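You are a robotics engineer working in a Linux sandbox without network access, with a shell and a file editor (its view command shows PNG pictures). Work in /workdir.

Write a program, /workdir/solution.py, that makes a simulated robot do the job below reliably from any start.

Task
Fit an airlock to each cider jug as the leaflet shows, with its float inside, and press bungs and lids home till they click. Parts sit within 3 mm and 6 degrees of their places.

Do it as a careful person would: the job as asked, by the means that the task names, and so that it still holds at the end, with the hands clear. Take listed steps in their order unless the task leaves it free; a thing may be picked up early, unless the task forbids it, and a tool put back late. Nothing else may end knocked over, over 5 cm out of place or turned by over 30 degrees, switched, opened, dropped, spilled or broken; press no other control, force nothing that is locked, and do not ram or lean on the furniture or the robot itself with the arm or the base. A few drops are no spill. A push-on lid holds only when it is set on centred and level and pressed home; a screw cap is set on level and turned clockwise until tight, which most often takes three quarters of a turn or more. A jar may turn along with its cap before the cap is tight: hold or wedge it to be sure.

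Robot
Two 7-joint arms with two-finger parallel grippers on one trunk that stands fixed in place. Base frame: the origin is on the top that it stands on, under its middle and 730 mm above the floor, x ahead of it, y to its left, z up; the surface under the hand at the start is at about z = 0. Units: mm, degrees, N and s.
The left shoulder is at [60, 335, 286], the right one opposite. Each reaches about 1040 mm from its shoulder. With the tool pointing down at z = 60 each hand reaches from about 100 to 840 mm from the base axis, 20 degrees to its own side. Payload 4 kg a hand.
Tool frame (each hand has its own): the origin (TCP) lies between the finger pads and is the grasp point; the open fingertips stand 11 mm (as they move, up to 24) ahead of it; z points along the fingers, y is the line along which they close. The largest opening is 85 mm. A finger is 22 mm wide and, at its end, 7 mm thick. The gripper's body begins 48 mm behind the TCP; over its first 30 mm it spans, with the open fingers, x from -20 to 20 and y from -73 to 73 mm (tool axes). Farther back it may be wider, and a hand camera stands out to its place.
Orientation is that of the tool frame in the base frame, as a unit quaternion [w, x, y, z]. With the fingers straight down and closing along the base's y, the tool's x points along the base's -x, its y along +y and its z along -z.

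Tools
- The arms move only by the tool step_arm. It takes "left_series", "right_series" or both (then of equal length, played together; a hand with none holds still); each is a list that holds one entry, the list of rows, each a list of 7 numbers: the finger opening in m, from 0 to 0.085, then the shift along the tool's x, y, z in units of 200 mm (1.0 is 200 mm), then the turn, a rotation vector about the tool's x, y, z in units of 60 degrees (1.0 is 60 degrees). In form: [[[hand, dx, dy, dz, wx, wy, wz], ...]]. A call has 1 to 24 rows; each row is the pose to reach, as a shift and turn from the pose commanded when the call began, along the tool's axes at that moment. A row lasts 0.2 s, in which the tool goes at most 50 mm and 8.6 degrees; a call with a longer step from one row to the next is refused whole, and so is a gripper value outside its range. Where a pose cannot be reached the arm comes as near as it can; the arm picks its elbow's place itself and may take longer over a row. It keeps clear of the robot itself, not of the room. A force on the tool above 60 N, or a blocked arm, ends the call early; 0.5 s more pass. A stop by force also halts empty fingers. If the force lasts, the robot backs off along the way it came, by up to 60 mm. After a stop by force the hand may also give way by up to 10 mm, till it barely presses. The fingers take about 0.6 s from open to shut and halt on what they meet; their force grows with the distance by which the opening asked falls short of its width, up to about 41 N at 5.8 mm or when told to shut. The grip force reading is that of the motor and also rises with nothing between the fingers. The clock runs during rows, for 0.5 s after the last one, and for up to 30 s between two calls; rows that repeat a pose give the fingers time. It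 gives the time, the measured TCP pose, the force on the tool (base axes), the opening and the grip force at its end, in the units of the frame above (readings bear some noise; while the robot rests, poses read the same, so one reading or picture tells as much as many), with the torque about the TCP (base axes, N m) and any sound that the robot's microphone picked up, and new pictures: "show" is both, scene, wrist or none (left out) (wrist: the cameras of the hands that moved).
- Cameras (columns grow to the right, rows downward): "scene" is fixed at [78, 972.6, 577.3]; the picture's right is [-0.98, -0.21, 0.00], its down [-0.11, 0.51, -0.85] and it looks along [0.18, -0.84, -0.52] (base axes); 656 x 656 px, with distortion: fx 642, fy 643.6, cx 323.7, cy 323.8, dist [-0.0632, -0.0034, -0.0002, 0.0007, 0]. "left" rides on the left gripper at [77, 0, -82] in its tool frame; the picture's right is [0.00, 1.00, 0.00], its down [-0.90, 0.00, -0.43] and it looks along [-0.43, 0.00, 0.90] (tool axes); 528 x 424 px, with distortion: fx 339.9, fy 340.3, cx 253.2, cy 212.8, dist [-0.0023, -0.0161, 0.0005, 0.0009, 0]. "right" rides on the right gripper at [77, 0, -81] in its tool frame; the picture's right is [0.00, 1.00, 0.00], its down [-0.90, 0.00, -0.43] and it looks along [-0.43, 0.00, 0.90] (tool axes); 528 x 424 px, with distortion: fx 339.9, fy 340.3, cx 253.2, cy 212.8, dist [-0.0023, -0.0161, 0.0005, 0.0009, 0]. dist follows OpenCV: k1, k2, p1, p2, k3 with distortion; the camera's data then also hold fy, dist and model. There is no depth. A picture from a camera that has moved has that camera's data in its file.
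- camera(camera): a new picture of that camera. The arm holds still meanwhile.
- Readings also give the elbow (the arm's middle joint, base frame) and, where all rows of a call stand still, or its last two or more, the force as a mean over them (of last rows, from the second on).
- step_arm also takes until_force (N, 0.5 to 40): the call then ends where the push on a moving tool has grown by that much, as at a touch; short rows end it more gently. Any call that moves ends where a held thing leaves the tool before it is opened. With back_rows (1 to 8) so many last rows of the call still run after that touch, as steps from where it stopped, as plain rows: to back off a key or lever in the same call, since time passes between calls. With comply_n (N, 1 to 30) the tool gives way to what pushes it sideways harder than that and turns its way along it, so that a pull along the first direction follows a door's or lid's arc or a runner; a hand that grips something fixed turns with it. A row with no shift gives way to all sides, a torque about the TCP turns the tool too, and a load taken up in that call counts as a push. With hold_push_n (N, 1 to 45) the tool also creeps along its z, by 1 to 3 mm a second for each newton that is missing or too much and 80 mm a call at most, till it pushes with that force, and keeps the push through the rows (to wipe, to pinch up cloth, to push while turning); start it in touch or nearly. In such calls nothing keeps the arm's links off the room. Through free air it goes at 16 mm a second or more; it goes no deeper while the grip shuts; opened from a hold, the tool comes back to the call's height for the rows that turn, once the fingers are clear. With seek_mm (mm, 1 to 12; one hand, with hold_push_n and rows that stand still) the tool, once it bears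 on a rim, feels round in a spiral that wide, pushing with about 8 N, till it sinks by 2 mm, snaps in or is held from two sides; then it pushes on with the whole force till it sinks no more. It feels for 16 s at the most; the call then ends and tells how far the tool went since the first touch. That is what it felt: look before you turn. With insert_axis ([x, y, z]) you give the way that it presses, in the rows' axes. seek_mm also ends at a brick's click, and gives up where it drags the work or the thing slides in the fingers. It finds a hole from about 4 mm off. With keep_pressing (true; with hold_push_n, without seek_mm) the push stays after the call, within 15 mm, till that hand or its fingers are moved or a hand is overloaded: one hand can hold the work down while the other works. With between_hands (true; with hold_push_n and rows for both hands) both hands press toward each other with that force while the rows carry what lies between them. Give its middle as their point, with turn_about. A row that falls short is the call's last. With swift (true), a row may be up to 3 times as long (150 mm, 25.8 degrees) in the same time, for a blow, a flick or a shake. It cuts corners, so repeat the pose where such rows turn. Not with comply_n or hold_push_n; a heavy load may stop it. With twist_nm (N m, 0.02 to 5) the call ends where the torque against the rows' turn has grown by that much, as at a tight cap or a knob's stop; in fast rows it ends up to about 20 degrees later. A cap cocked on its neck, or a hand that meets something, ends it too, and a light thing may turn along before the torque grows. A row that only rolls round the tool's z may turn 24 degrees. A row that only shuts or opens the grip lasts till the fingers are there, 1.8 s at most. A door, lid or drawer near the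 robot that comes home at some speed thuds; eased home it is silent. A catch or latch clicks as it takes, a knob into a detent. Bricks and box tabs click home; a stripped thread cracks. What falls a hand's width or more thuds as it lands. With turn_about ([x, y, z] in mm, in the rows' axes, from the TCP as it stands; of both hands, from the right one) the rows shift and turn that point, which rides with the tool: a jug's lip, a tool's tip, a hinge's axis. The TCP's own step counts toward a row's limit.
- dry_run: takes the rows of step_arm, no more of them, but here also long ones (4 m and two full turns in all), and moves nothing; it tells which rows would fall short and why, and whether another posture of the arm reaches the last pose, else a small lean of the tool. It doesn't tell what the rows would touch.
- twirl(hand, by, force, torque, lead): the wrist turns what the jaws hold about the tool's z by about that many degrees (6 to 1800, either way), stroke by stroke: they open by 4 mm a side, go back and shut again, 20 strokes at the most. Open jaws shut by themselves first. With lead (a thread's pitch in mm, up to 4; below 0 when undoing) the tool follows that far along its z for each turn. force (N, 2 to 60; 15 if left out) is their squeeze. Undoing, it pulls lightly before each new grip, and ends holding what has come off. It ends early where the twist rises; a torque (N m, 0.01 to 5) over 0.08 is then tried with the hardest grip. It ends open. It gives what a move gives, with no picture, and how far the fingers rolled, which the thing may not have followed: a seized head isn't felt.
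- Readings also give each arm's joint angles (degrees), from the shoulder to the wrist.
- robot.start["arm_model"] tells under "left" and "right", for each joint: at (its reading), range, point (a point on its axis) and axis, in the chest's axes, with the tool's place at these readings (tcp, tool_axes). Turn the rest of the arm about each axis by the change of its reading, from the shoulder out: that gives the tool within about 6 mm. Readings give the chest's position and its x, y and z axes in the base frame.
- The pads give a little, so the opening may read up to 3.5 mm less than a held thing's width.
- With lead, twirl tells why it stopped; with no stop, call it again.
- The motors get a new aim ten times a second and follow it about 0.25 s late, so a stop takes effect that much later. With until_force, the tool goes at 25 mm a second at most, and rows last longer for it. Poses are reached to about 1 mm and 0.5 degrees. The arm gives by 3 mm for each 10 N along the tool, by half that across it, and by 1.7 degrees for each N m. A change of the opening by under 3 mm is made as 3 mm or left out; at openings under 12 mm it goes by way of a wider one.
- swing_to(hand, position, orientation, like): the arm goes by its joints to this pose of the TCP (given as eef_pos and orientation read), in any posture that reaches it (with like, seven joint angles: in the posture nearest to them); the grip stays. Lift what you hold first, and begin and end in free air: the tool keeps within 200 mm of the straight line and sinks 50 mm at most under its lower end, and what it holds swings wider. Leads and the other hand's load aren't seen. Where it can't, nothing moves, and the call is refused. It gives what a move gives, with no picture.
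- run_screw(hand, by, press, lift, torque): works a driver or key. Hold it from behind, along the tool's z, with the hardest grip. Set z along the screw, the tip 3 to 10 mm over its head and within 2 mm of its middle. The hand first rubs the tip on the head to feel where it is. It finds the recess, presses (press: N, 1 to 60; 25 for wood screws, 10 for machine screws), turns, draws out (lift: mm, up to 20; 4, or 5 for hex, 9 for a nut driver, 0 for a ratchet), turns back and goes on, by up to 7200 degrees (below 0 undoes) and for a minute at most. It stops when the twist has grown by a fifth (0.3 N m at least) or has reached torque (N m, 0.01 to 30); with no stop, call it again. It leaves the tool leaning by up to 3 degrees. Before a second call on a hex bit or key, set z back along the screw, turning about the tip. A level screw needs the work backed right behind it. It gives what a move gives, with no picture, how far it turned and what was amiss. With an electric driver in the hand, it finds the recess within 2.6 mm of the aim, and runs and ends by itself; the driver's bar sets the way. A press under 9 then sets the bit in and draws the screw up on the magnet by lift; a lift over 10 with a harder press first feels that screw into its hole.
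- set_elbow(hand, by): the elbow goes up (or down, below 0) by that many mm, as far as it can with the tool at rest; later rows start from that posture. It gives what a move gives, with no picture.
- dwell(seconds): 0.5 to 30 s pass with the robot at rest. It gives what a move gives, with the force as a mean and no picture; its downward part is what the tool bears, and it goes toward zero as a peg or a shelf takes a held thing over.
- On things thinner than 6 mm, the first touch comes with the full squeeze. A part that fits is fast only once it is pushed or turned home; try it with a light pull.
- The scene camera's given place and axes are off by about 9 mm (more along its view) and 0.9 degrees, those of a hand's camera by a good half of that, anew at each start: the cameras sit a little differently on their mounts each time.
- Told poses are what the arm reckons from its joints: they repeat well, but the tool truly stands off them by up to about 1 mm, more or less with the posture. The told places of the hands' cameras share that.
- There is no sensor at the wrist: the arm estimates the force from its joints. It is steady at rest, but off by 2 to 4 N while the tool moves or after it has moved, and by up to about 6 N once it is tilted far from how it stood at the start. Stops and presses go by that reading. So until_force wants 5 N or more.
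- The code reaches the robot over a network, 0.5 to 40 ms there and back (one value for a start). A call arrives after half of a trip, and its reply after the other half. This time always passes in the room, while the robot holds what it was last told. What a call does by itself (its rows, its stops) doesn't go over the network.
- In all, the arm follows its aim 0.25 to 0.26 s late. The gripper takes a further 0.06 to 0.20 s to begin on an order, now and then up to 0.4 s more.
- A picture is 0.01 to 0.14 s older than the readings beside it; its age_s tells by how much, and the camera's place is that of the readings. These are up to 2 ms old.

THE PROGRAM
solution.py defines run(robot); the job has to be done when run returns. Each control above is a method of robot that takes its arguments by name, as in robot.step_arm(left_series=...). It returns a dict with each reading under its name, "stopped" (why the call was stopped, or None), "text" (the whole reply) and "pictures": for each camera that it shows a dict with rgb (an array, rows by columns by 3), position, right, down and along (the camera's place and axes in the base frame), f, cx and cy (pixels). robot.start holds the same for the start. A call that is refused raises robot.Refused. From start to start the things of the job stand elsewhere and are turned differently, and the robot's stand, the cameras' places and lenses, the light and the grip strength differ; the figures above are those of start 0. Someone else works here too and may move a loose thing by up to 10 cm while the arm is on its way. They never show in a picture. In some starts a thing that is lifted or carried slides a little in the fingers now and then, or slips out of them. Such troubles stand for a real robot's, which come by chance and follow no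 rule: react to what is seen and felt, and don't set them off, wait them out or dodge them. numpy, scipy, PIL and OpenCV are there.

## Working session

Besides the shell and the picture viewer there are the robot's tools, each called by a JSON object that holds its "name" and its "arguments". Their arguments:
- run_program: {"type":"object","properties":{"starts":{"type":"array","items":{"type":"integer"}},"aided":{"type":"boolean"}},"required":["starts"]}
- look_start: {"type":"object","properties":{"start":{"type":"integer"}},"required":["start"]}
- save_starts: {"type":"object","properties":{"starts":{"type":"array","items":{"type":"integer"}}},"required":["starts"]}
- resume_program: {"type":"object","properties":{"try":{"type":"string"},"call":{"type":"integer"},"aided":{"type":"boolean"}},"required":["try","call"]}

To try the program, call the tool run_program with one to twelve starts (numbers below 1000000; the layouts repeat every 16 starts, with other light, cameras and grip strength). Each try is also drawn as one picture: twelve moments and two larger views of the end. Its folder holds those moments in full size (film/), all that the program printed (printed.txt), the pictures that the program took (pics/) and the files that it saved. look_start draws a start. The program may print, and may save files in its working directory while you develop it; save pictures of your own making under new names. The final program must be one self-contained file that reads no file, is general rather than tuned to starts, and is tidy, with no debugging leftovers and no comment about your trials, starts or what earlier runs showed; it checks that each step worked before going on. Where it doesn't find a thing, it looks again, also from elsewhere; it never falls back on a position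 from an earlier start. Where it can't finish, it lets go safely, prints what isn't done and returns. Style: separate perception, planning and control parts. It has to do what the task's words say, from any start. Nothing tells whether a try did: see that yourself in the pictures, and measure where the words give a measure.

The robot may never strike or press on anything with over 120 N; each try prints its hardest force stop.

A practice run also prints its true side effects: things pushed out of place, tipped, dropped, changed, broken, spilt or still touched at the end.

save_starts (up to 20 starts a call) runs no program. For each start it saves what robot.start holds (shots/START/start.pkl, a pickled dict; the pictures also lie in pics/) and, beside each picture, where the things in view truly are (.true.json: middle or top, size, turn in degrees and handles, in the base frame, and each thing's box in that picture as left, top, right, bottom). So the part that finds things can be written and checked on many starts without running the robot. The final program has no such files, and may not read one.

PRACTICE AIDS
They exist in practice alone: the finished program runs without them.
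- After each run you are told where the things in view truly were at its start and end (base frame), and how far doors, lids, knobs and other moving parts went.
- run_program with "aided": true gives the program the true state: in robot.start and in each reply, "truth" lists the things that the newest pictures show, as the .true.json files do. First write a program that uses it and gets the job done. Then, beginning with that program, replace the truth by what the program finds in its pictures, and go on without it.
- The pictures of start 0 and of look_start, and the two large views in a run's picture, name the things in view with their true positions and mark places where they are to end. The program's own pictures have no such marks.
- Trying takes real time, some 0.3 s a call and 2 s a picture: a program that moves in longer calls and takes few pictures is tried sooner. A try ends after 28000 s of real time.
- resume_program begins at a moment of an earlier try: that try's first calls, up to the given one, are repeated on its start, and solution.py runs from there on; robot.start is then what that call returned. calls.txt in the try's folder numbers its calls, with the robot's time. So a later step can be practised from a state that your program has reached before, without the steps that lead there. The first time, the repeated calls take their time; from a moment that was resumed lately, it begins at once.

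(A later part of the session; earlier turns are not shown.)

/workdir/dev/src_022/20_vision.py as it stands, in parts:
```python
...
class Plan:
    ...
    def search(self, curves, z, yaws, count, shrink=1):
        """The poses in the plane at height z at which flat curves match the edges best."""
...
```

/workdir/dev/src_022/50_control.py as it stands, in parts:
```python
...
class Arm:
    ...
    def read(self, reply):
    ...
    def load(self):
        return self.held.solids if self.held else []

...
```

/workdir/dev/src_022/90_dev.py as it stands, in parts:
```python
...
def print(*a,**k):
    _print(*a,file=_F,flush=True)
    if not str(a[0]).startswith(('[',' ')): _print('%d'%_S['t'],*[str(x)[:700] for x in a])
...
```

View /tmp/a.png

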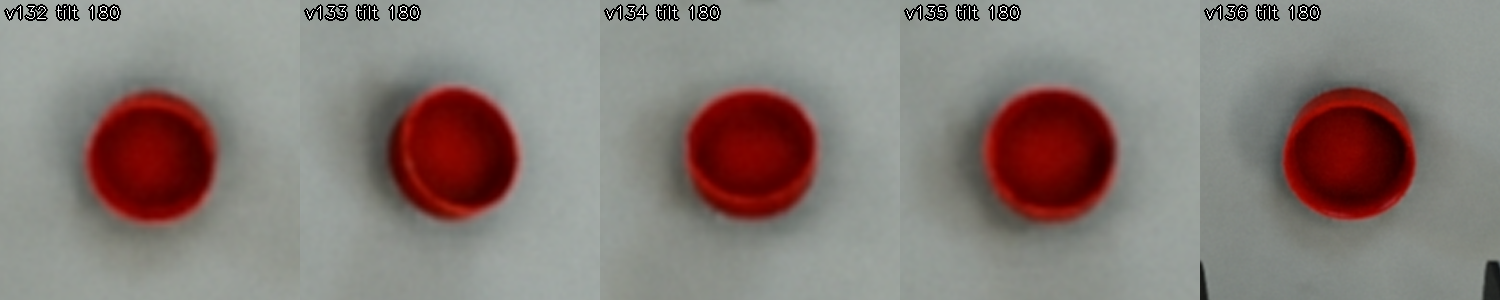

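```bash
cd /workdir && export OMP_NUM_THREADS=1 OPENBLAS_NUM_THREADS=1 && grep -n -B14 -A14 "didn't go in" runs/022_start118/log.txt | cut -c1-190; python dev/t57.py '022_*'
```

```text
70-[610.1 #252 v62]    refit  body [ 405.9 -264.9   16.5] t89.6 s0.75 err [ 1.9  1.1 -0.5] tilt 90 moved [ 1.6 -0.2 -0. ] col 0.93
71-[618.9 #257 v63]    inhand s0.61 d [ 0.6  0.1 -0. ] turn 0.3 tilt 89.7 err [0.6 1.4 0.6] tilt 90 w 31.9 19.3
72-[636.2 #266 v65]    inhand s0.64 d [ 4.4 -0.1  2. ] turn 13.1 tilt 13.1 err [-0.6  0.7  2. ] tilt 8 w 31.9 19.1
73-[636.2 #266 v65]    refit  bung [303.4 144.  151.3] t0.4 s0.53 err [-0.6  1.  -0.7] tilt 0 moved [ 0.7 -0.1 -0.2] col 0.64
74-[636.2 #266 v65]    seat [303.5 144.  132.8] vs nominal [ 0.7 -0.1 -0.2]
75-[642.5 #270 v65]    stopped stopped in row 4 (left hand): the force on the tool  [313.6 146.7 250.2] f [-0.3 -1.1 -0.1] w 31.9 19.3
76-[646.7 #274 v65]    stopped stopped in row 3 (left hand): the force on the tool  [314.6 146.5 250.3] f [-1.4  0.7  0.9] w 31.9 19.2
77-[651.1 #278 v65]    stopped stopped in row 4 (left hand): the force on the tool  [311.6 147.1 248.7] f [-0.8  0.8  0.9] w 31.9 19.0
78-[655.2 #282 v65]    stopped stopped in row 3 (left hand): the force on the tool  [313.5 149.  250.2] f [-0.9  0.   0.4] w 31.9 19.1
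79-[659.5 #286 v65]    stopped stopped in row 4 (left hand): the force on the tool  [313.6 145.  250.3] f [1.1 1.1 0.4] w 31.9 18.7
80-[663.7 #290 v65]    stopped stopped in row 3 (left hand): the force on the tool  [314.2 148.5 250.4] f [-1.4 -0.1  1.9] w 31.9 19.4
81-[668.2 #294 v65]    stopped stopped in row 5 (left hand): the force on the tool  [310.9 145.5 248.3] f [ 1.1  0.7 -0.8] w 31.9 19.4
82-[672.3 #298 v65]    stopped stopped in row 3 (left hand): the force on the tool  [312.2 149.2 250.3] f [ 0.5 -0.4  3.3] w 31.9 18.6
83-[676.4 #302 v65]    stopped stopped in row 3 (left hand): the force on the tool  [315.3 144.8 250.4] f [-1.  -0.2  1.8] w 31.9 19.5
84:Setback: the body didn't go in.
85-[684.0 #310 v67]    inhand s0.79 d [-2.8 -0.   1.6] turn 4.5 tilt 4.5 err [ 0.   0.3 -1. ] tilt 4 w 31.9 19.4
86-[684.0 #310 v67]    refit  bung [303.3 143.5 151.9] t0.1 s0.58 err [-0.7  0.5 -0.1] tilt 0 moved [-0.2 -0.5  0.4] col 0.87
87-[684.0 #310 v67]    seat [303.3 143.5 133.4] vs nominal [-0.2 -0.5  0.4]
88-[695.1 #315 v67]    lowered: foot [-0.1  0.2 -1.2] f [-1.5 -0.4  0.5] [ -2.  36. -13.  99. -24.  88. 149.]
89-[703.8 #321 v69]    refit  body [303.4 144.1 178.4] t0.5 s0.74 err [-0.6  1.1  0.4] tilt 0 moved [0.1 0.5 0.4] col 0.83
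90-[703.8 #321 v69] ERRAND float [437.6 425.5  18. ] t0 left jug 0 cost 0.13 lean 0 tilt 0 open+18 [-14.  34.   0. 117.   0.  29. 104.]
91-[711.6 #326 v70]    refit  float [437.9 426.3  18. ] t0.0 s0.68 err [-1.1  0.3  0. ] tilt 0 moved [0.3 0.8 0. ] col 0.87
92-[720.3 #331 v71]    inhand s0.65 d [-0.9  0.1 -0.1] turn 0.1 tilt 0.3 err [-1.1  1.   0.3] tilt 0 w 20.7 19.3
93-[727.2 #336 v73]    inhand s0.75 d [ 0.1 -0.1 -0. ] turn 0.3 tilt 0.3 err [ 0.1  1.1 -1. ] tilt 0 w 20.7 19.1
94-[727.2 #336 v73]    refit  body [303.  243.8 178.2] t0.1 s0.79 err [0.  0.8 0.2] tilt 0 moved [0.3 0.2 0.2] col 0.89
95-[727.2 #336 v73]    seat [303.  243.8 173.2] vs nominal [0.3 0.3 0.2]
96-[735.8 #340 v73]    lowered: foot [ 0.7  0.4 27.8] f [-2.   1.1 -0.6] [ 11.  -3.  -8. 121.  -0.  62. 130.]
97-[743.6 #346 v75]    refit  float [302.7 243.5 191.1] t0.9 s0.61 err [-0.3  0.5  0.1] tilt 0 moved [-0.3 -0.3  0.1] col 0.93
98-[743.6 #346 v75]    tube 0.11
022_start103  | 0,1>0,0 | 1,0 | 0,0    LIDS 0(0.6 -0.2 3.8) 0(-0.3 0.2 3.) 0(0.5 0.1 2.4)
022_start112  | 0,0 | 1,1 | 1,1>0,1    LIDS 0(0.1 0.6 3.4) 0(0.3 -0.4 3.1) 0(0.2 -0.2 4.)
022_start113  | 1,1>2,1 | 0,1>1,1 | 0,0>0,1    LIDS 0(0.3 0.3 3.) 0(0.1 -0.2 3.2) 0(0.4 0.1 3.6)
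022_start114  | -1,0 | -1,1 | 0,0    LIDS 0(-0.2 0. 2.7) 0(-0.6 -0.5 3.6) 0(0.5 0.3 4.)
022_start118  | 0,0 | 0,0>-1,0 | 0,0    LIDS 0(-0.2 0.1 2.7) 0(0.1 0.3 3.1) 0(0.5 -0.4 4.1)
022_start120  | 0,0>0,-1>0,-2 | 1,0 | -1,1    LIDS 0(0.4 -0.2 3.4) 0(-0.2 0.2 2.8) 0(0.6 -0.6 3.)
022_start122  | 1,0 | 1,0 | 2,1>-2,1t5    LIDS 0(0.1 -0. 3.1) 0(0.1 0. 2.8) 0(0.3 -0. 3.)
022_start124  | 0,1 | 1,1 | 0,0>0,0t1>1,1    LIDS 0(-0.1 0.1 2.9) 0(1.4 0.3 3.3) 0(-0.1 0.2 2.8)
022_start125  | 1,0>2,0 | -1,0 | 1,1    LIDS 0(0. -0.3 3.) 0(0.3 -0.3 3.9) 0(-0.2 -0.1 3.)
022_start126  | -1,-1>0,-1>0,1>-1,1 | 1,1 | 0,0    LIDS 0(-0.3 -0. 2.4) 0(0.1 -0.4 2.5) 9() 9() 9() 9() 9() 9() 9() 9() 10()
022_start135  | -1,1 | -1,0 | 1,0    LIDS 0(0.5 -0.3 2.9) 4(0.2 -0.9 3.1) 0(-0. 1. 2.8)
022_start151  | 0,0>0,0t1>0,0 | 2,2>2,3 | 1,0>0,0    LIDS 0(-0.1 0.4 2.5) 0(-0.4 -0. 3.4) 0(-0.2 0. 3.4)
```

```bash
cd /workdir && sed -n '/ERRAND float/,$p' runs/022_start122/log.txt | cut -c1-170 | grep -v "refit  body"; cat dev/t57.py
```

```text
[726.0 #328 v89] ERRAND float [260.7 579.9  27. ] t0 left jug 0 cost 0.27 lean 0 tilt 0 open+18 [-51.  28.   0. 129.  -0.  23.  96.]
[736.9 #333 v90]    refit  float [259.8 580.3  27. ] t0.0 s0.70 err [-0.2  0.3  0. ] tilt 0 moved [-1.   0.5  0. ] col 0.74
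[746.1 #338 v91]    inhand s0.46 d [0.5 0.1 0. ] turn 0.2 tilt 0.2 err [-0.1  0.2  0.1] tilt 0 w 20.9 18.4
[754.8 #344 v93]    inhand s0.74 d [ 0.1 -0.   0. ] turn 0.3 tilt 0.3 err [0.9 0.3 0.8] tilt 0 w 20.9 18.6
[754.8 #344 v93]    seat [294.5 229.2 173.3] vs nominal [ 0.3 -0.3  0.3]
[763.5 #348 v93]    lowered: foot [ 0.2  0.2 26.9] f [-0.3 -1.2  0.5] [  1.  -2. -21. 120.  -1.  62. 146.]
[771.7 #354 v95]    refit  float [295.1 229.  191.2] t0.1 s0.70 err [ 0.1 -0.   0.2] tilt 0 moved [ 0.6 -0.2  0.2] col 0.93
[771.7 #354 v95]    tube 0.14
[771.7 #354 v95] ERRAND float [260.9 469.7  27. ] t0 left jug 100 cost 0.54 lean -10 tilt 10 open+18 [-34.  27.   0. 133.   1.  30.   3.]
[786.8 #359 v96]    refit  float [260.  469.9  27. ] t0.0 s0.72 err [-0.  -0.1  0. ] tilt 0 moved [-0.9  0.2  0. ] col 0.86
[795.6 #364 v97]    inhand s0.60 d [-0.3 -0.1  0. ] turn 0.2 tilt 0.2 err [0.3 0.6 0.2] tilt 0 w 20.9 18.4
[803.6 #370 v99]    inhand s0.70 d [-0.1 -0.1  0. ] turn 0.2 tilt 0.1 err [ 0.2 -0.4  1. ] tilt 0 w 20.9 18.7
[803.6 #370 v99]    seat [297.9 329.1 173.6] vs nominal [-0.6 -0.   0.6]
[812.0 #374 v99]    lowered: foot [ 0.3 -0.1 26.9] f [-1.3 -1.  -0.4] [ -3.   2.   2. 117.  -4.  71. -20.]
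[821.2 #380 v101]    refit  float [298.5 328.6 191.4] t0.4 s0.68 err [-0.5 -0.4  0.4] tilt 0 moved [ 0.7 -0.5  0.4] col 0.93
[821.2 #380 v101]    tube 0.14
[821.2 #380 v101] ERRAND float [234.7 425.   18. ] t0 left jug -100 cost 0.78 lean -20 tilt 20 open+18 [-45.  32.   0. 136. -19.  31. -12.]
[831.1 #386 v102]    refit  float [234.  424.5  18.1] t0.0 s0.72 err [ 0.  -0.5  0.1] tilt 0 moved [-0.6 -0.5  0.1] col 0.87
[840.2 #391 v103]    inhand s0.65 d [-0.4 -0.1 -0. ] turn 0.1 tilt 0.4 err [-0.2 -0.2  0.4] tilt 0 w 20.9 18.2
[851.9 #398 v105]    inhand s0.68 d [ 0. -0. -0.] turn 0.1 tilt 0.2 err [-0.5  0.2 -0.3] tilt 0 w 20.9 18.6
[851.9 #398 v105]    seat [290.1 129.  173.3] vs nominal [ 0.2 -0.3  0.3]
[859.8 #402 v105]    lowered: foot [ 0.9 -0.7 31.9] f [-2.1  0.   1.3] [  8.   2. -11. 120. -23.  60. -80.]
[869.3 #408 v107]    refit  float [291.4 130.1 191.4] t0.5 s0.67 err [-0.6  0.1  0.4] tilt 0 moved [1.3 1.1 0.4] col 0.92
[869.3 #408 v107]    tube 0.10
[869.3 #408 v107] ERRAND lid [418.7 -85.   15. ] t0 left jug 0 cost 0.17 lean 0 tilt 0 open+18 [ 49.  50.   0.  84.   0.  47. -79.]
[876.9 #413 v108]    refit  lid [418.3 -85.2  15.1] t0.0 s0.72 err [ 0.3 -0.2  0.1] tilt 0 moved [-0.3 -0.2  0.1] col 0.75
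[885.8 #418 v109]    inhand s0.67 d [-0.4 -0.   0. ] turn 0.0 tilt 0.2 err [0.3 0.4 1.1] tilt 0 w 37.9 18.9
[894.0 #424 v111]    inhand s0.77 d [-0.  -0.1  0. ] turn 0.2 tilt 0.3 err [-0.3 -0.3  1. ] tilt 0 w 37.9 19.0
[894.0 #424 v111]    seat [293.5 229.3 213.8] vs nominal [-0.6  0.4 -0.2]
[902.8 #429 v112]    inhand s0.68 d [ 0. -0. -0.] turn 0.0 tilt 0.3 err [-0.4  0.2  0.9] tilt 1 w 37.9 19.0
[902.8 #429 v112]    lowered: foot [ 0.1 -0.   3.1] f [-0.3 -0.7 -1.8] [ 25.  -3.   2. 122.   0.  60. -36.]
[911.8 #435 v114]    refit  lid [293.8 229.3 222. ] t0.3 s0.81 err [-0.2  0.3  1. ] tilt 0 moved [0.3 0.  2. ] col 0.82
[919.9 #440 v114]    stopped stopped in row 9 (left hand): the force on the tool  [294.2 229.2 251.3] f [-1.1 -1.1 -0.6] w 0.0 28.6
[925.4 #445 v114]    heard snap f [-3.7  2.1 20.5]
[927.5 #446 v114]    pressed left True top [293.5 229.3 250.4]
[927.5 #446 v114] ERRAND lid [ 374.7 -177.     6. ] t0 left jug 100 cost 0.15 lean 0 tilt 0 open+18 [58. 55.  0. 72. -0. 53. 77.]
[935.5 #451 v115]    refit  lid [ 374.6 -176.9    6.1] t0.0 s0.76 err [0.6 0.1 0.1] tilt 0 moved [-0.1  0.1  0.1] col 0.87
[943.9 #456 v116]    inhand s0.65 d [0.5 0.  0.1] turn 0.0 tilt 0.2 err [ 0.2 -0.5  1.5] tilt 1 w 37.9 18.4
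[952.8 #462 v118]    inhand s0.71 d [-0.2  0.1  0.1] turn 0.2 tilt 0.5 err [ 0.7 -0.1  1.9] tilt 1 w 37.9 18.4
[952.8 #462 v118]    seat [297.6 329.5 214.3] vs nominal [0.1 0.3 0.3]
[961.4 #467 v119]    inhand s0.58 d [-0.1 -0.   0.1] turn 0.3 tilt 0.3 err [-0.3 -0.4  1. ] tilt 1 w 37.9 18.9
[961.4 #467 v119]    lowered: foot [0.1 0.  2.8] f [-0.8 -1.5  0. ] [ -4.  -5.  -4. 124.  -0.  61.  33.]
[972.4 #473 v121]    refit  lid [297.6 329.8 221.8] t1.0 s0.82 err [-0.4 -0.2  0.8] tilt 0 moved [-0.   0.3  1.8] col 0.83
[979.1 #477 v121]    stopped stopped in row 8 (left hand): the force on the tool  [298.4 329.8 251.1] f [-1.3 -1.4  0.5] w 0.0 28.9
[984.6 #482 v121]    heard snap f [-4.8 -1.4 22.1]
[986.8 #483 v121]    pressed left True top [297.6 329.5 250.4]
[986.8 #483 v121] ERRAND lid [355.7  10.1  15. ] t0 left jug -100 cost 0.27 lean 0 tilt 0 open+18 [ 47.  40.   0. 108.   0.  32. -32.]
[994.7 #489 v122]    refit  lid [355.3  10.2  15. ] t0.0 s0.72 err [0.3 0.2 0. ] tilt 0 moved [-0.4  0.1  0. ] col 0.59
[1003.1 #494 v123]    inhand s0.65 d [ 0.3 -0.  -0.1] turn 0.3 tilt 0.5 err [0.  0.2 0.7] tilt 0 w 37.9 18.7
[1010.7 #500 v125]    inhand s0.78 d [ 0.  0. -0.] turn 0.2 tilt 0.1 err [-0.2  0.2  0.3] tilt 1 w 37.9 18.8
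[1010.7 #500 v125]    seat [289.6 129.5 213.9] vs nominal [ 0.  -0.2 -0.1]
[1019.1 #505 v126]    inhand s0.68 d [ 0.1 -0.   0. ] turn 0.1 tilt 0.2 err [0.1 0.5 0.8] tilt 1 w 37.9 18.4
[1019.1 #505 v126]    lowered: foot [ 0.3 -0.   3. ] f [-1.5 -1.3  0. ] [ 43.   4.   1. 115.   0.  60. -54.]
[1028.3 #511 v128]    refit  lid [290.  129.6 222.2] t0.4 s0.81 err [-0.   0.6  1.2] tilt 0 moved [0.3 0.1 2.2] col 0.80
[1036.8 #516 v128]    stopped stopped in row 9 (left hand): the force on the tool  [289.6 129.4 251.4] f [-2.2 -1.   0.4] w 0.0 28.4
[1041.2 #520 v128]    heard snap f [-4.6  0.8 16.7]
[1043.3 #521 v128]    pressed left True top [289.6 129.5 250.4]
All three airlocks are fitted.
VERDICT BAD !!fl:198/0/t5 !!fl:98/0/t5 !!fl:3/0/t5
   bu:1/0/t0 bo:1/0/t0 !!fl:198/0/t5 li:1/0/t0 bu:0/0/t0 bo:0/0/t0 !!fl:98/0/t5 li:0/0/t0 bu:1/0/t0 bo:1/0/t0 !!fl:3/0/t5 li:1/0/t0
[1050.9 #525 v128] END cpu 231
import pickle,glob,sys,re,numpy as np
for d in sorted(glob.glob('/workdir/runs/'+sys.argv[1])):
    D=pickle.load(open(d+'/log.pkl','rb')); hist={}
    for i,l in enumerate(D['views']):
        T=l['truth']; c=[t for t in T if t['name']=='cider carrier']
        if not c: continue
        c=c[0]; ax=np.array([np.cos(np.radians(c['yaw'])),np.sin(np.radians(c['yaw']))])
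        for t in T:
            if t['name']=='airlock float' and 187<t['centre'][2]<194:
                p=np.array(t['centre'][:2]); j=int(round((p-c['centre'][:2])@ax/100))
                b=[u for u in T if u['name']=='airlock body' and np.hypot(*(p-u['centre'][:2]))<10]
                if b: hist.setdefault(j,[]).append((tuple((p-b[0]['centre'][:2]).astype(int).tolist()),t['tilt']))
    s=''
    for j,h in sorted(hist.items()):
        u=[h[0]]+[b for a,b in zip(h,h[1:]) if a!=b]
        s+=' | '+'>'.join('%d,%d'%o+('t%d'%t if t else '') for o,t in (u if len(u)<5 else u[:2]+u[-2:]))
    txt=open(d+'/log.txt').read(); k=txt.find('ERRAND lid'); miss=[]
    for part in txt[k:].split('   seat ')[1:]:
        seg=part.split('lowered')[0]; m=re.search(r'lowered: foot \[([^\]]*)\]',part)
        miss.append('%d(%s)'%(seg.count('stopped stopped'),' '.join(m.group(1).split()) if m else ''))
    print(d[-12:],s,'   LIDS',' '.join(miss))
```

```bash
cd /workdir && export OMP_NUM_THREADS=1 OPENBLAS_NUM_THREADS=1 && cat > dev/t61.py <<'E'
import pickle,sys,numpy as np
D=pickle.load(open('/workdir/runs/%s/log.pkl'%sys.argv[1],'rb')); p0=np.array(eval(sys.argv[2]))
last=None
for i,l in enumerate(D['views']):
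    s=[(t['name'][-5:],t['centre'],t['tilt']) for t in l['truth'] if np.hypot(*(p0-t['centre'][:2]))<12 and t['name'][-5:] in ('float',' body','k lid')]
    if s and any(x[0]=='float' for x in s): print(i,l['t'],s)
E
python dev/t61.py 022_start122 290,129; python dev/t61.py 022_start151 "$(grep -A12 'ERRAND float' runs/022_start151/log.txt | grep ' seat ' | sed -n 1p | sed 's/.*seat \[\s*\([-0-9.]*\) *\([-0-9.]*\).*/\1,\2/')"; sed -n '/ERRAND float/,/ERRAND lid/p' runs/022_start151/log.txt | cut -c1-170 | grep -v "refit  body"; ls runs/022_start122/ runs/022_start122/film; tail -c 1500 runs/022_start122/printed.txt
```

```text
106 866.9 [(' body', [290.0, 129.0, 178.0], 0), ('float', [292.0, 130.0, 191.0], 0)]
107 869.3 [(' body', [290.0, 129.0, 178.0], 0), ('float', [292.0, 130.0, 191.0], 0)]
108 876.9 [(' body', [290.0, 129.0, 178.0], 0), ('float', [292.0, 130.0, 191.0], 0)]
109 885.8 [(' body', [290.0, 129.0, 178.0], 0), ('float', [292.0, 130.0, 191.0], 0)]
110 892.0 [(' body', [290.0, 129.0, 178.0], 0), ('float', [292.0, 130.0, 191.0], 0)]
111 894.0 [(' body', [290.0, 129.0, 178.0], 0), ('float', [292.0, 130.0, 191.0], 0)]
112 902.8 [(' body', [290.0, 129.0, 178.0], 0), ('float', [292.0, 130.0, 191.0], 0)]
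113 908.8 [(' body', [290.0, 129.0, 178.0], 0), ('float', [292.0, 130.0, 191.0], 0)]
114 911.8 [(' body', [290.0, 129.0, 178.0], 0), ('float', [292.0, 130.0, 191.0], 0)]
115 935.5 [(' body', [290.0, 129.0, 178.0], 0), ('float', [292.0, 130.0, 191.0], 0)]
116 943.9 [(' body', [290.0, 129.0, 178.0], 0), ('float', [292.0, 130.0, 191.0], 0)]
117 950.9 [(' body', [290.0, 129.0, 178.0], 0), ('float', [292.0, 130.0, 191.0], 0)]
118 952.8 [(' body', [290.0, 129.0, 178.0], 0), ('float', [292.0, 130.0, 191.0], 0)]
119 961.4 [(' body', [290.0, 129.0, 178.0], 0), ('float', [292.0, 130.0, 191.0], 0)]
120 967.0 [(' body', [290.0, 129.0, 178.0], 0), ('float', [292.0, 130.0, 191.0], 0)]
121 972.4 [(' body', [290.0, 129.0, 178.0], 0), ('float', [292.0, 130.0, 191.0], 0)]
122 994.7 [(' body', [290.0, 129.0, 178.0], 0), ('float', [292.0, 130.0, 191.0], 0)]
123 1003.1 [(' body', [290.0, 129.0, 178.0], 0), ('float', [292.0, 130.0, 191.0], 0)]
124 1008.8 [(' body', [290.0, 129.0, 178.0], 0), ('float', [292.0, 130.0, 191.0], 0)]
125 1010.7 [(' body', [290.0, 129.0, 178.0], 0), ('float', [292.0, 130.0, 191.0], 0)]
126 1019.1 [(' body', [290.0, 130.0, 178.0], 0), ('float', [288.0, 131.0, 191.0], 5), ('k lid', [290.0, 129.0, 222.0], 1)]
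127 1025.1 [(' body', [290.0, 130.0, 178.0], 0), ('float', [288.0, 131.0, 191.0], 5), ('k lid', [290.0, 129.0, 221.0], 0)]
128 1028.3 [(' body', [290.0, 130.0, 178.0], 0), ('float', [288.0, 131.0, 191.0], 5), ('k lid', [290.0, 129.0, 221.0], 0)]
69 733.5 [('float', [242.0, 3.0, 191.0], 0), (' body', [242.0, 3.0, 178.0], 0)]
70 735.5 [('float', [242.0, 3.0, 191.0], 0), (' body', [242.0, 3.0, 178.0], 0)]
71 754.2 [('float', [242.0, 3.0, 191.0], 0), (' body', [242.0, 3.0, 178.0], 0)]
72 762.9 [('float', [242.0, 3.0, 191.0], 0), (' body', [242.0, 3.0, 178.0], 0)]
73 768.8 [('float', [242.0, 3.0, 191.0], 0), (' body', [242.0, 3.0, 178.0], 0)]
74 770.7 [('float', [242.0, 3.0, 191.0], 0), (' body', [242.0, 3.0, 178.0], 0)]
75 785.9 [('float', [242.0, 3.0, 191.0], 0), (' body', [242.0, 3.0, 178.0], 0)]
76 788.1 [('float', [242.0, 3.0, 191.0], 0), (' body', [242.0, 3.0, 178.0], 0)]
77 791.1 [('float', [242.0, 3.0, 191.0], 0), (' body', [242.0, 3.0, 178.0], 0)]
78 794.3 [('float', [242.0, 3.0, 191.0], 0), (' body', [242.0, 3.0, 178.0], 0)]
79 797.5 [('float', [242.0, 3.0, 191.0], 0), (' body', [242.0, 3.0, 178.0], 0)]
80 800.2 [('float', [242.0, 3.0, 191.0], 0), (' body', [242.0, 3.0, 178.0], 0)]
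81 808.6 [('float', [242.0, 3.0, 191.0], 0), (' body', [242.0, 3.0, 178.0], 0)]
82 817.5 [('float', [242.0, 3.0, 191.0], 0), (' body', [242.0, 3.0, 178.0], 0)]
83 823.6 [('float', [242.0, 3.0, 191.0], 0), (' body', [242.0, 3.0, 178.0], 0)]
84 825.6 [('float', [242.0, 3.0, 191.0], 0), (' body', [242.0, 3.0, 178.0], 0)]
85 840.0 [('float', [242.0, 3.0, 191.0], 0), (' body', [242.0, 3.0, 178.0], 0)]
86 843.7 [('float', [242.0, 3.0, 191.0], 0), (' body', [242.0, 3.0, 178.0], 0)]
87 850.3 [('float', [242.0, 3.0, 191.0], 0), (' body', [242.0, 3.0, 178.0], 0)]
88 856.2 [('float', [242.0, 3.0, 191.0], 0), (' body', [242.0, 3.0, 178.0], 0)]
89 860.7 [('float', [242.0, 3.0, 191.0], 0), (' body', [242.0, 3.0, 178.0], 0)]
90 863.7 [('float', [242.0, 3.0, 191.0], 0), (' body', [242.0, 3.0, 178.0], 0)]
91 880.8 [('float', [242.0, 3.0, 191.0], 0), (' body', [242.0, 3.0, 178.0], 0)]
92 889.5 [('float', [242.0, 3.0, 191.0], 0), (' body', [242.0, 3.0, 178.0], 0)]
93 898.6 [('float', [242.0, 3.0, 191.0], 0), (' body', [242.0, 3.0, 178.0], 0)]
94 900.5 [('float', [242.0, 3.0, 191.0], 0), (' body', [242.0, 3.0, 178.0], 0)]
95 909.4 [('float', [242.0, 3.0, 191.0], 0), (' body', [242.0, 3.0, 178.0], 0)]
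96 915.6 [('float', [242.0, 3.0, 191.0], 0), (' body', [242.0, 3.0, 178.0], 0)]
97 921.0 [('float', [242.0, 3.0, 191.0], 0), (' body', [242.0, 3.0, 178.0], 0)]
98 947.2 [('float', [242.0, 3.0, 191.0], 0), (' body', [242.0, 3.0, 178.0], 0)]
99 955.9 [('float', [242.0, 3.0, 191.0], 0), (' body', [242.0, 3.0, 178.0], 0)]
100 964.2 [('float', [242.0, 3.0, 191.0], 0), (' body', [242.0, 3.0, 178.0], 0)]
101 966.0 [('float', [242.0, 3.0, 191.0], 0), (' body', [242.0, 3.0, 178.0], 0)]
102 975.0 [('float', [241.0, 3.0, 191.0], 1), (' body', [241.0, 3.0, 178.0], 1), ('k lid', [241.0, 3.0, 223.0], 1)]
103 980.6 [('float', [242.0, 3.0, 191.0], 0), (' body', [242.0, 3.0, 178.0], 0), ('k lid', [242.0, 3.0, 221.0], 0)]
104 985.2 [('float', [242.0, 3.0, 191.0], 0), (' body', [242.0, 3.0, 178.0], 0), ('k lid', [242.0, 3.0, 221.0], 0)]
105 1019.9 [('float', [242.0, 3.0, 191.0], 0), (' body', [242.0, 3.0, 178.0], 0)]
106 1028.3 [('float', [242.0, 3.0, 191.0], 0), (' body', [242.0, 3.0, 178.0], 0)]
107 1034.1 [('float', [242.0, 3.0, 191.0], 0), (' body', [242.0, 3.0, 178.0], 0), ('k lid', [242.0, 3.0, 220.0], 0)]
108 1036.0 [('float', [242.0, 3.0, 191.0], 0), (' body', [242.0, 3.0, 178.0], 0), ('k lid', [242.0, 3.0, 220.0], 0)]
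109 1044.8 [('float', [242.0, 3.0, 191.0], 0), (' body', [242.0, 3.0, 178.0], 0), ('k lid', [242.0, 3.0, 220.0], 0)]
110 1050.7 [('float', [242.0, 3.0, 191.0], 0), (' body', [242.0, 3.0, 178.0], 0), ('k lid', [242.0, 3.0, 220.0], 0)]
111 1055.1 [('float', [242.0, 3.0, 191.0], 0), (' body', [242.0, 3.0, 178.0], 0), ('k lid', [242.0, 3.0, 220.0], 0)]
[688.7 #297 v64] ERRAND float [224.  214.8  27. ] t0 right jug 100 cost 0.16 lean 0 tilt 0 open+18 [  73.   49.    0.   78.   -0.   52. -133.]
[704.2 #302 v65]    refit  float [223.9 214.7  27. ] t0.0 s0.70 err [-0.1 -0.3  0. ] tilt 0 moved [-0.1 -0.1  0. ] col 0.73
[712.9 #307 v66]    inhand s0.59 d [ 0.3 -0.1  0.1] turn 0.2 tilt 0.3 err [-0.4 -0.3  0.2] tilt 0 w 20.7 18.5
[719.2 #312 v68]    inhand s0.72 d [-0.1  0.   0.1] turn 0.2 tilt 0.2 err [ 0.  -0.3  0.7] tilt 0 w 20.7 18.5
[719.2 #312 v68]    seat [241.3   3.3 173.2] vs nominal [-0.4  0.1  0.2]
[727.9 #316 v68]    lowered: foot [ 0.6  0.2 27.2] f [-3.1 -1.7  0. ] [  63.   14.    2.  102.   -0.   65. -136.]
[735.5 #322 v70]    refit  float [241.3   3.5 190.3] t0.4 s0.64 err [-0.7  0.5 -0.7] tilt 0 moved [-0.   0.2 -0.7] col 0.93
[735.5 #322 v70]    tube 0.08
[735.5 #322 v70] ERRAND float [303.4  67.1  18. ] t0 right jug 0 cost 1.07 lean -20 tilt 20 open+18 [ 53.  51.   0.  79.  -8.  68. -19.]
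[754.2 #327 v71]    refit  float [303.5  63.6  18. ] t0.0 s0.32 err [-0.5  2.6  0. ] tilt 0 moved [ 0.1 -3.5  0. ] col 0.87
[762.9 #332 v72]    inhand s0.63 d [-0.5 -0.1  0. ] turn 0.1 tilt 0.5 err [-0.5 -1.   0.3] tilt 3 w 20.7 17.8
[770.7 #337 v74]    inhand s0.65 d [-0.1 -0.1  0.1] turn 0.2 tilt 0.2 err [-0.6 -0.6 -0. ] tilt 3 w 20.7 18.4
[770.7 #337 v74]    seat [241.8 -97.1 173.3] vs nominal [ 0.  -0.4  0.3]
[779.1 #341 v74]    lowered: foot [ 0.   0.3 27.5] f [-0.7  0.4 -0.8] [ 50.  18.   0. 100.  -2.  83.  -4.]
[788.1 #347 v76]    refit  float [243.3 -94.9 191.3] t0.3 s0.61 err [-0.7  0.1  0.3] tilt 0 moved [1.5 2.2 0.3] col 0.93
[788.1 #347 v76]    tube 0.08
[788.1 #347 v76] LOOK AROUND [200.   0.   0.]
[800.2 #355 v80] update props {'carrier': ([242.0, -97.0], 0.88), 'rack': ([282.0, 206.0], 0.8), 'board': ([268.0, -395.0], 0.83), 'bench': ([450.0, 251.0], 0.84), 'leafl
      float [215 160  27] t0 0.80 | lid [ 270 -306   14] t26 0.90 | lid [ 257 -528    6] t0 0.89 | lid [ 339 -395   15] t0 0.76
[800.2 #355 v80] ERRAND float [214.7 160.5  27. ] t0 right jug -100 cost 0.21 lean 0 tilt 0 open+18 [ 72.  44.   0.  91.   0.  45. -57.]
[808.6 #359 v81]    refit  float [215.4 160.6  27. ] t0.0 s0.65 err [ 0.4 -0.4 -0. ] tilt 0 moved [ 0.6  0.1 -0. ] col 0.86
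[817.5 #364 v82]    inhand s0.51 d [-0.5  0.  -0. ] turn 0.1 tilt 0.3 err [-0.2 -0.2 -0.2] tilt 0 w 20.7 17.3
[825.6 #369 v84]    inhand s0.62 d [0.5 0.  0. ] turn 0.2 tilt 0.2 err [-0.6  0.4  0.9] tilt 1 w 20.4 16.9
[825.6 #369 v84]    seat [ 241.8 -197.3  173.6] vs nominal [-0.3 -0.2  0.6]
[834.4 #373 v84]    lowered: foot [-0.4  0.7 27.2] f [-1.4 -0.5  1.4] [ 40.  -8.   4. 125.   1.  63. -22.]
[843.7 #379 v86]    refit  float [ 242.3 -196.9  191.7] t0.5 s0.69 err [-0.7  0.1  0.7] tilt 0 moved [0.5 0.4 0.7] col 0.93
[843.7 #379 v86]    tube 0.06
[843.7 #379 v86] INSPECT lid [ 269.8 -306.4   13.8] t26.4 s0.90 err [-0.2 -0.4 -0.2] tilt 27
[863.7 #389 v90] update props {'carrier': ([241.0, -97.0], 0.88), 'rack': ([282.0, 206.0], 0.8), 'board': ([268.0, -395.0], 0.83), 'bench': ([450.0, 251.0], 0.84), 'leafl
      lid [ 257 -528    6] t0 0.89 | lid [ 270 -307   14] t27 0.83 | lid [ 339 -395   15] t0 0.82
[863.7 #389 v90] ERRAND lid [ 257.1 -528.2    6. ] t0 right jug -100 cost 0.49 lean -10 tilt 9 open+18 [-50.  35.   0. 129. -10.  26. -16.]
runs/022_start122/:
calls.txt
film
film.png
log.pkl
log.txt
pics
printed.txt
solution.py

runs/022_start122/film:
00_0s.png
01_27s.png
02_73s.png
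03_106s.png
04_162s.png
05_227s.png
06_292s.png
07_454s.png
08_563s.png
09_716s.png
10_965s.png
11_1051s.png
1050 All three airlocks are fitted.
1050 VERDICT BAD !!fl:198/0/t5 !!fl:98/0/t5 !!fl:3/0/t5
```

```bash
cd /workdir && export OMP_NUM_THREADS=1 OPENBLAS_NUM_THREADS=1 && for b in 014 017 018; do python dev/t57.py "${b}_*" | sed 's/LIDS.*//'; done; python - <<'E'
import glob,re,numpy as np
rows=[]
for f in sorted(glob.glob('/workdir/runs/01[478]_*/log.txt')+glob.glob('/workdir/runs/022_*/log.txt')):
    L=open(f).read().split('\n'); lean=None
    for i,l in enumerate(L):
        if 'ERRAND float' in l: lean=re.search(r'lean (-?\d+)',l).group(1)
        if 'refit  float' in l and i+1<len(L) and 'tube' in L[i+1]:
            m=np.array(re.search(r'moved \[([^\]]*)\]',l).group(1).split(),float); rows.append((np.hypot(*m[:2]),lean,f.split('/')[-2]))
d=np.array([r[0] for r in rows]); print(len(d),np.percentile(d,[25,50,75,90,95,100]))
print([(round(a,1),b,c) for a,b,c in rows if a>1.5])
E
```

```text
/014_start48  | 0,2>0,1 | 0,0>1,0 | 0,0    
/014_start49  | 0,0 | 0,0 | 1,0>0,0    
/014_start51  | 1,-1 | -1,0 | 0,0>3,0    
/014_start52  | 1,0 | 1,1>0,2 | 0,-1    
/014_start55     
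/014_start56     
/014_start57  | -1,0>-2,0 | -1,0>-1,1 | -1,0    
/014_start59  | 0,0 | 1,1>0,1 | 1,1    
/014_start60  | 1,0 | 0,0>1,-1 | -2,-1    
/014_start61  | -1,0 | 0,-1 | 1,0>1,-1>0,-1    
/014_start62  | -1,0>-1,-1 | 1,-1 | -1,0>-1,-1    
/014_start63     
/017_start64  | -1,0 | -1,0 | -1,2>0,2>-1,2    
/017_start66  | 1,0 | 0,1 | -1,0    
/017_start67  | -1,1>-1,2 | 0,0>1,1t1>0,1>1,1 | 0,0    
/017_start69  | 0,-1 | 0,0    
/017_start70  | 0,-2 | 0,0>-1,0 | 0,1    
/017_start71  | -1,0 | 0,-1    
/017_start72  | 0,1 | 0,0 | 0,0    
/017_start74  | 0,0 | 0,0 | 0,0    
/017_start76  | 0,2 | 0,0 | 0,-1    
/017_start79  | 0,0 | 0,0 | 0,0    
/017_start87     
/017_start88  | 0,0 | -1,-1>-1,0 | 0,0    
018_start100  | 0,2 | 1,2>2,1 | 0,0>1,0    
018_start101  | 0,0 | 0,0>0,-1 | -1,0>0,0    
018_start103  | 0,0 | 0,0    
018_start105  | 0,0 | 0,0>0,1 | 1,1    
018_start107  | 0,0 | 0,1 | 1,0    
018_start109  | -1,0 | 0,1>1,0 | 0,0>1,0    
018_start110  | 0,1>-1,1 | 0,0>1,0>2,0>2,-1 | 0,1    
018_start119  | 1,0 | -1,1>-3,2t6>-2,1t4>-2,2t4 | 1,-1>-1,-1>0,0    
/018_start69  | 0,-1 | 1,0>1,0t1>1,0 | 1,1    
/018_start96  | 2,1 | 1,0 | 0,1    
/018_start97  | 0,1>1,1 | 1,0>0,1t1>0,1>0,0 | 1,2>1,1    
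/018_start99  | -2,-1 | -1,0 | 0,-1    
129 [0.41231056 0.72111026 1.1045361  1.65465489 1.97402738 2.66270539]
[(np.float64(1.5), '-20', '014_start48'), (np.float64(1.9), '0', '014_start51'), (np.float64(1.7), '75', '014_start51'), (np.float64(1.6), '-10', '014_start52'), (np.float64(1.6), '0', '014_start57'), (np.float64(1.6), '90', '014_start60'), (np.float64(2.3), '0', '014_start62'), (np.float64(1.9), '82', '017_start67'), (np.float64(2.0), '0', '017_start70'), (np.float64(2.4), '0', '018_start100'), (np.float64(2.3), '-20', '018_start100'), (np.float64(1.7), '-20', '018_start109'), (np.float64(1.8), '-20', '018_start119'), (np.float64(2.2), '-10', '018_start97'), (np.float64(2.1), '82', '018_start99'), (np.float64(1.7), '-20', '022_start122'), (np.float64(1.5), '0', '022_start126'), (np.float64(2.7), '-20', '022_start151')]
```

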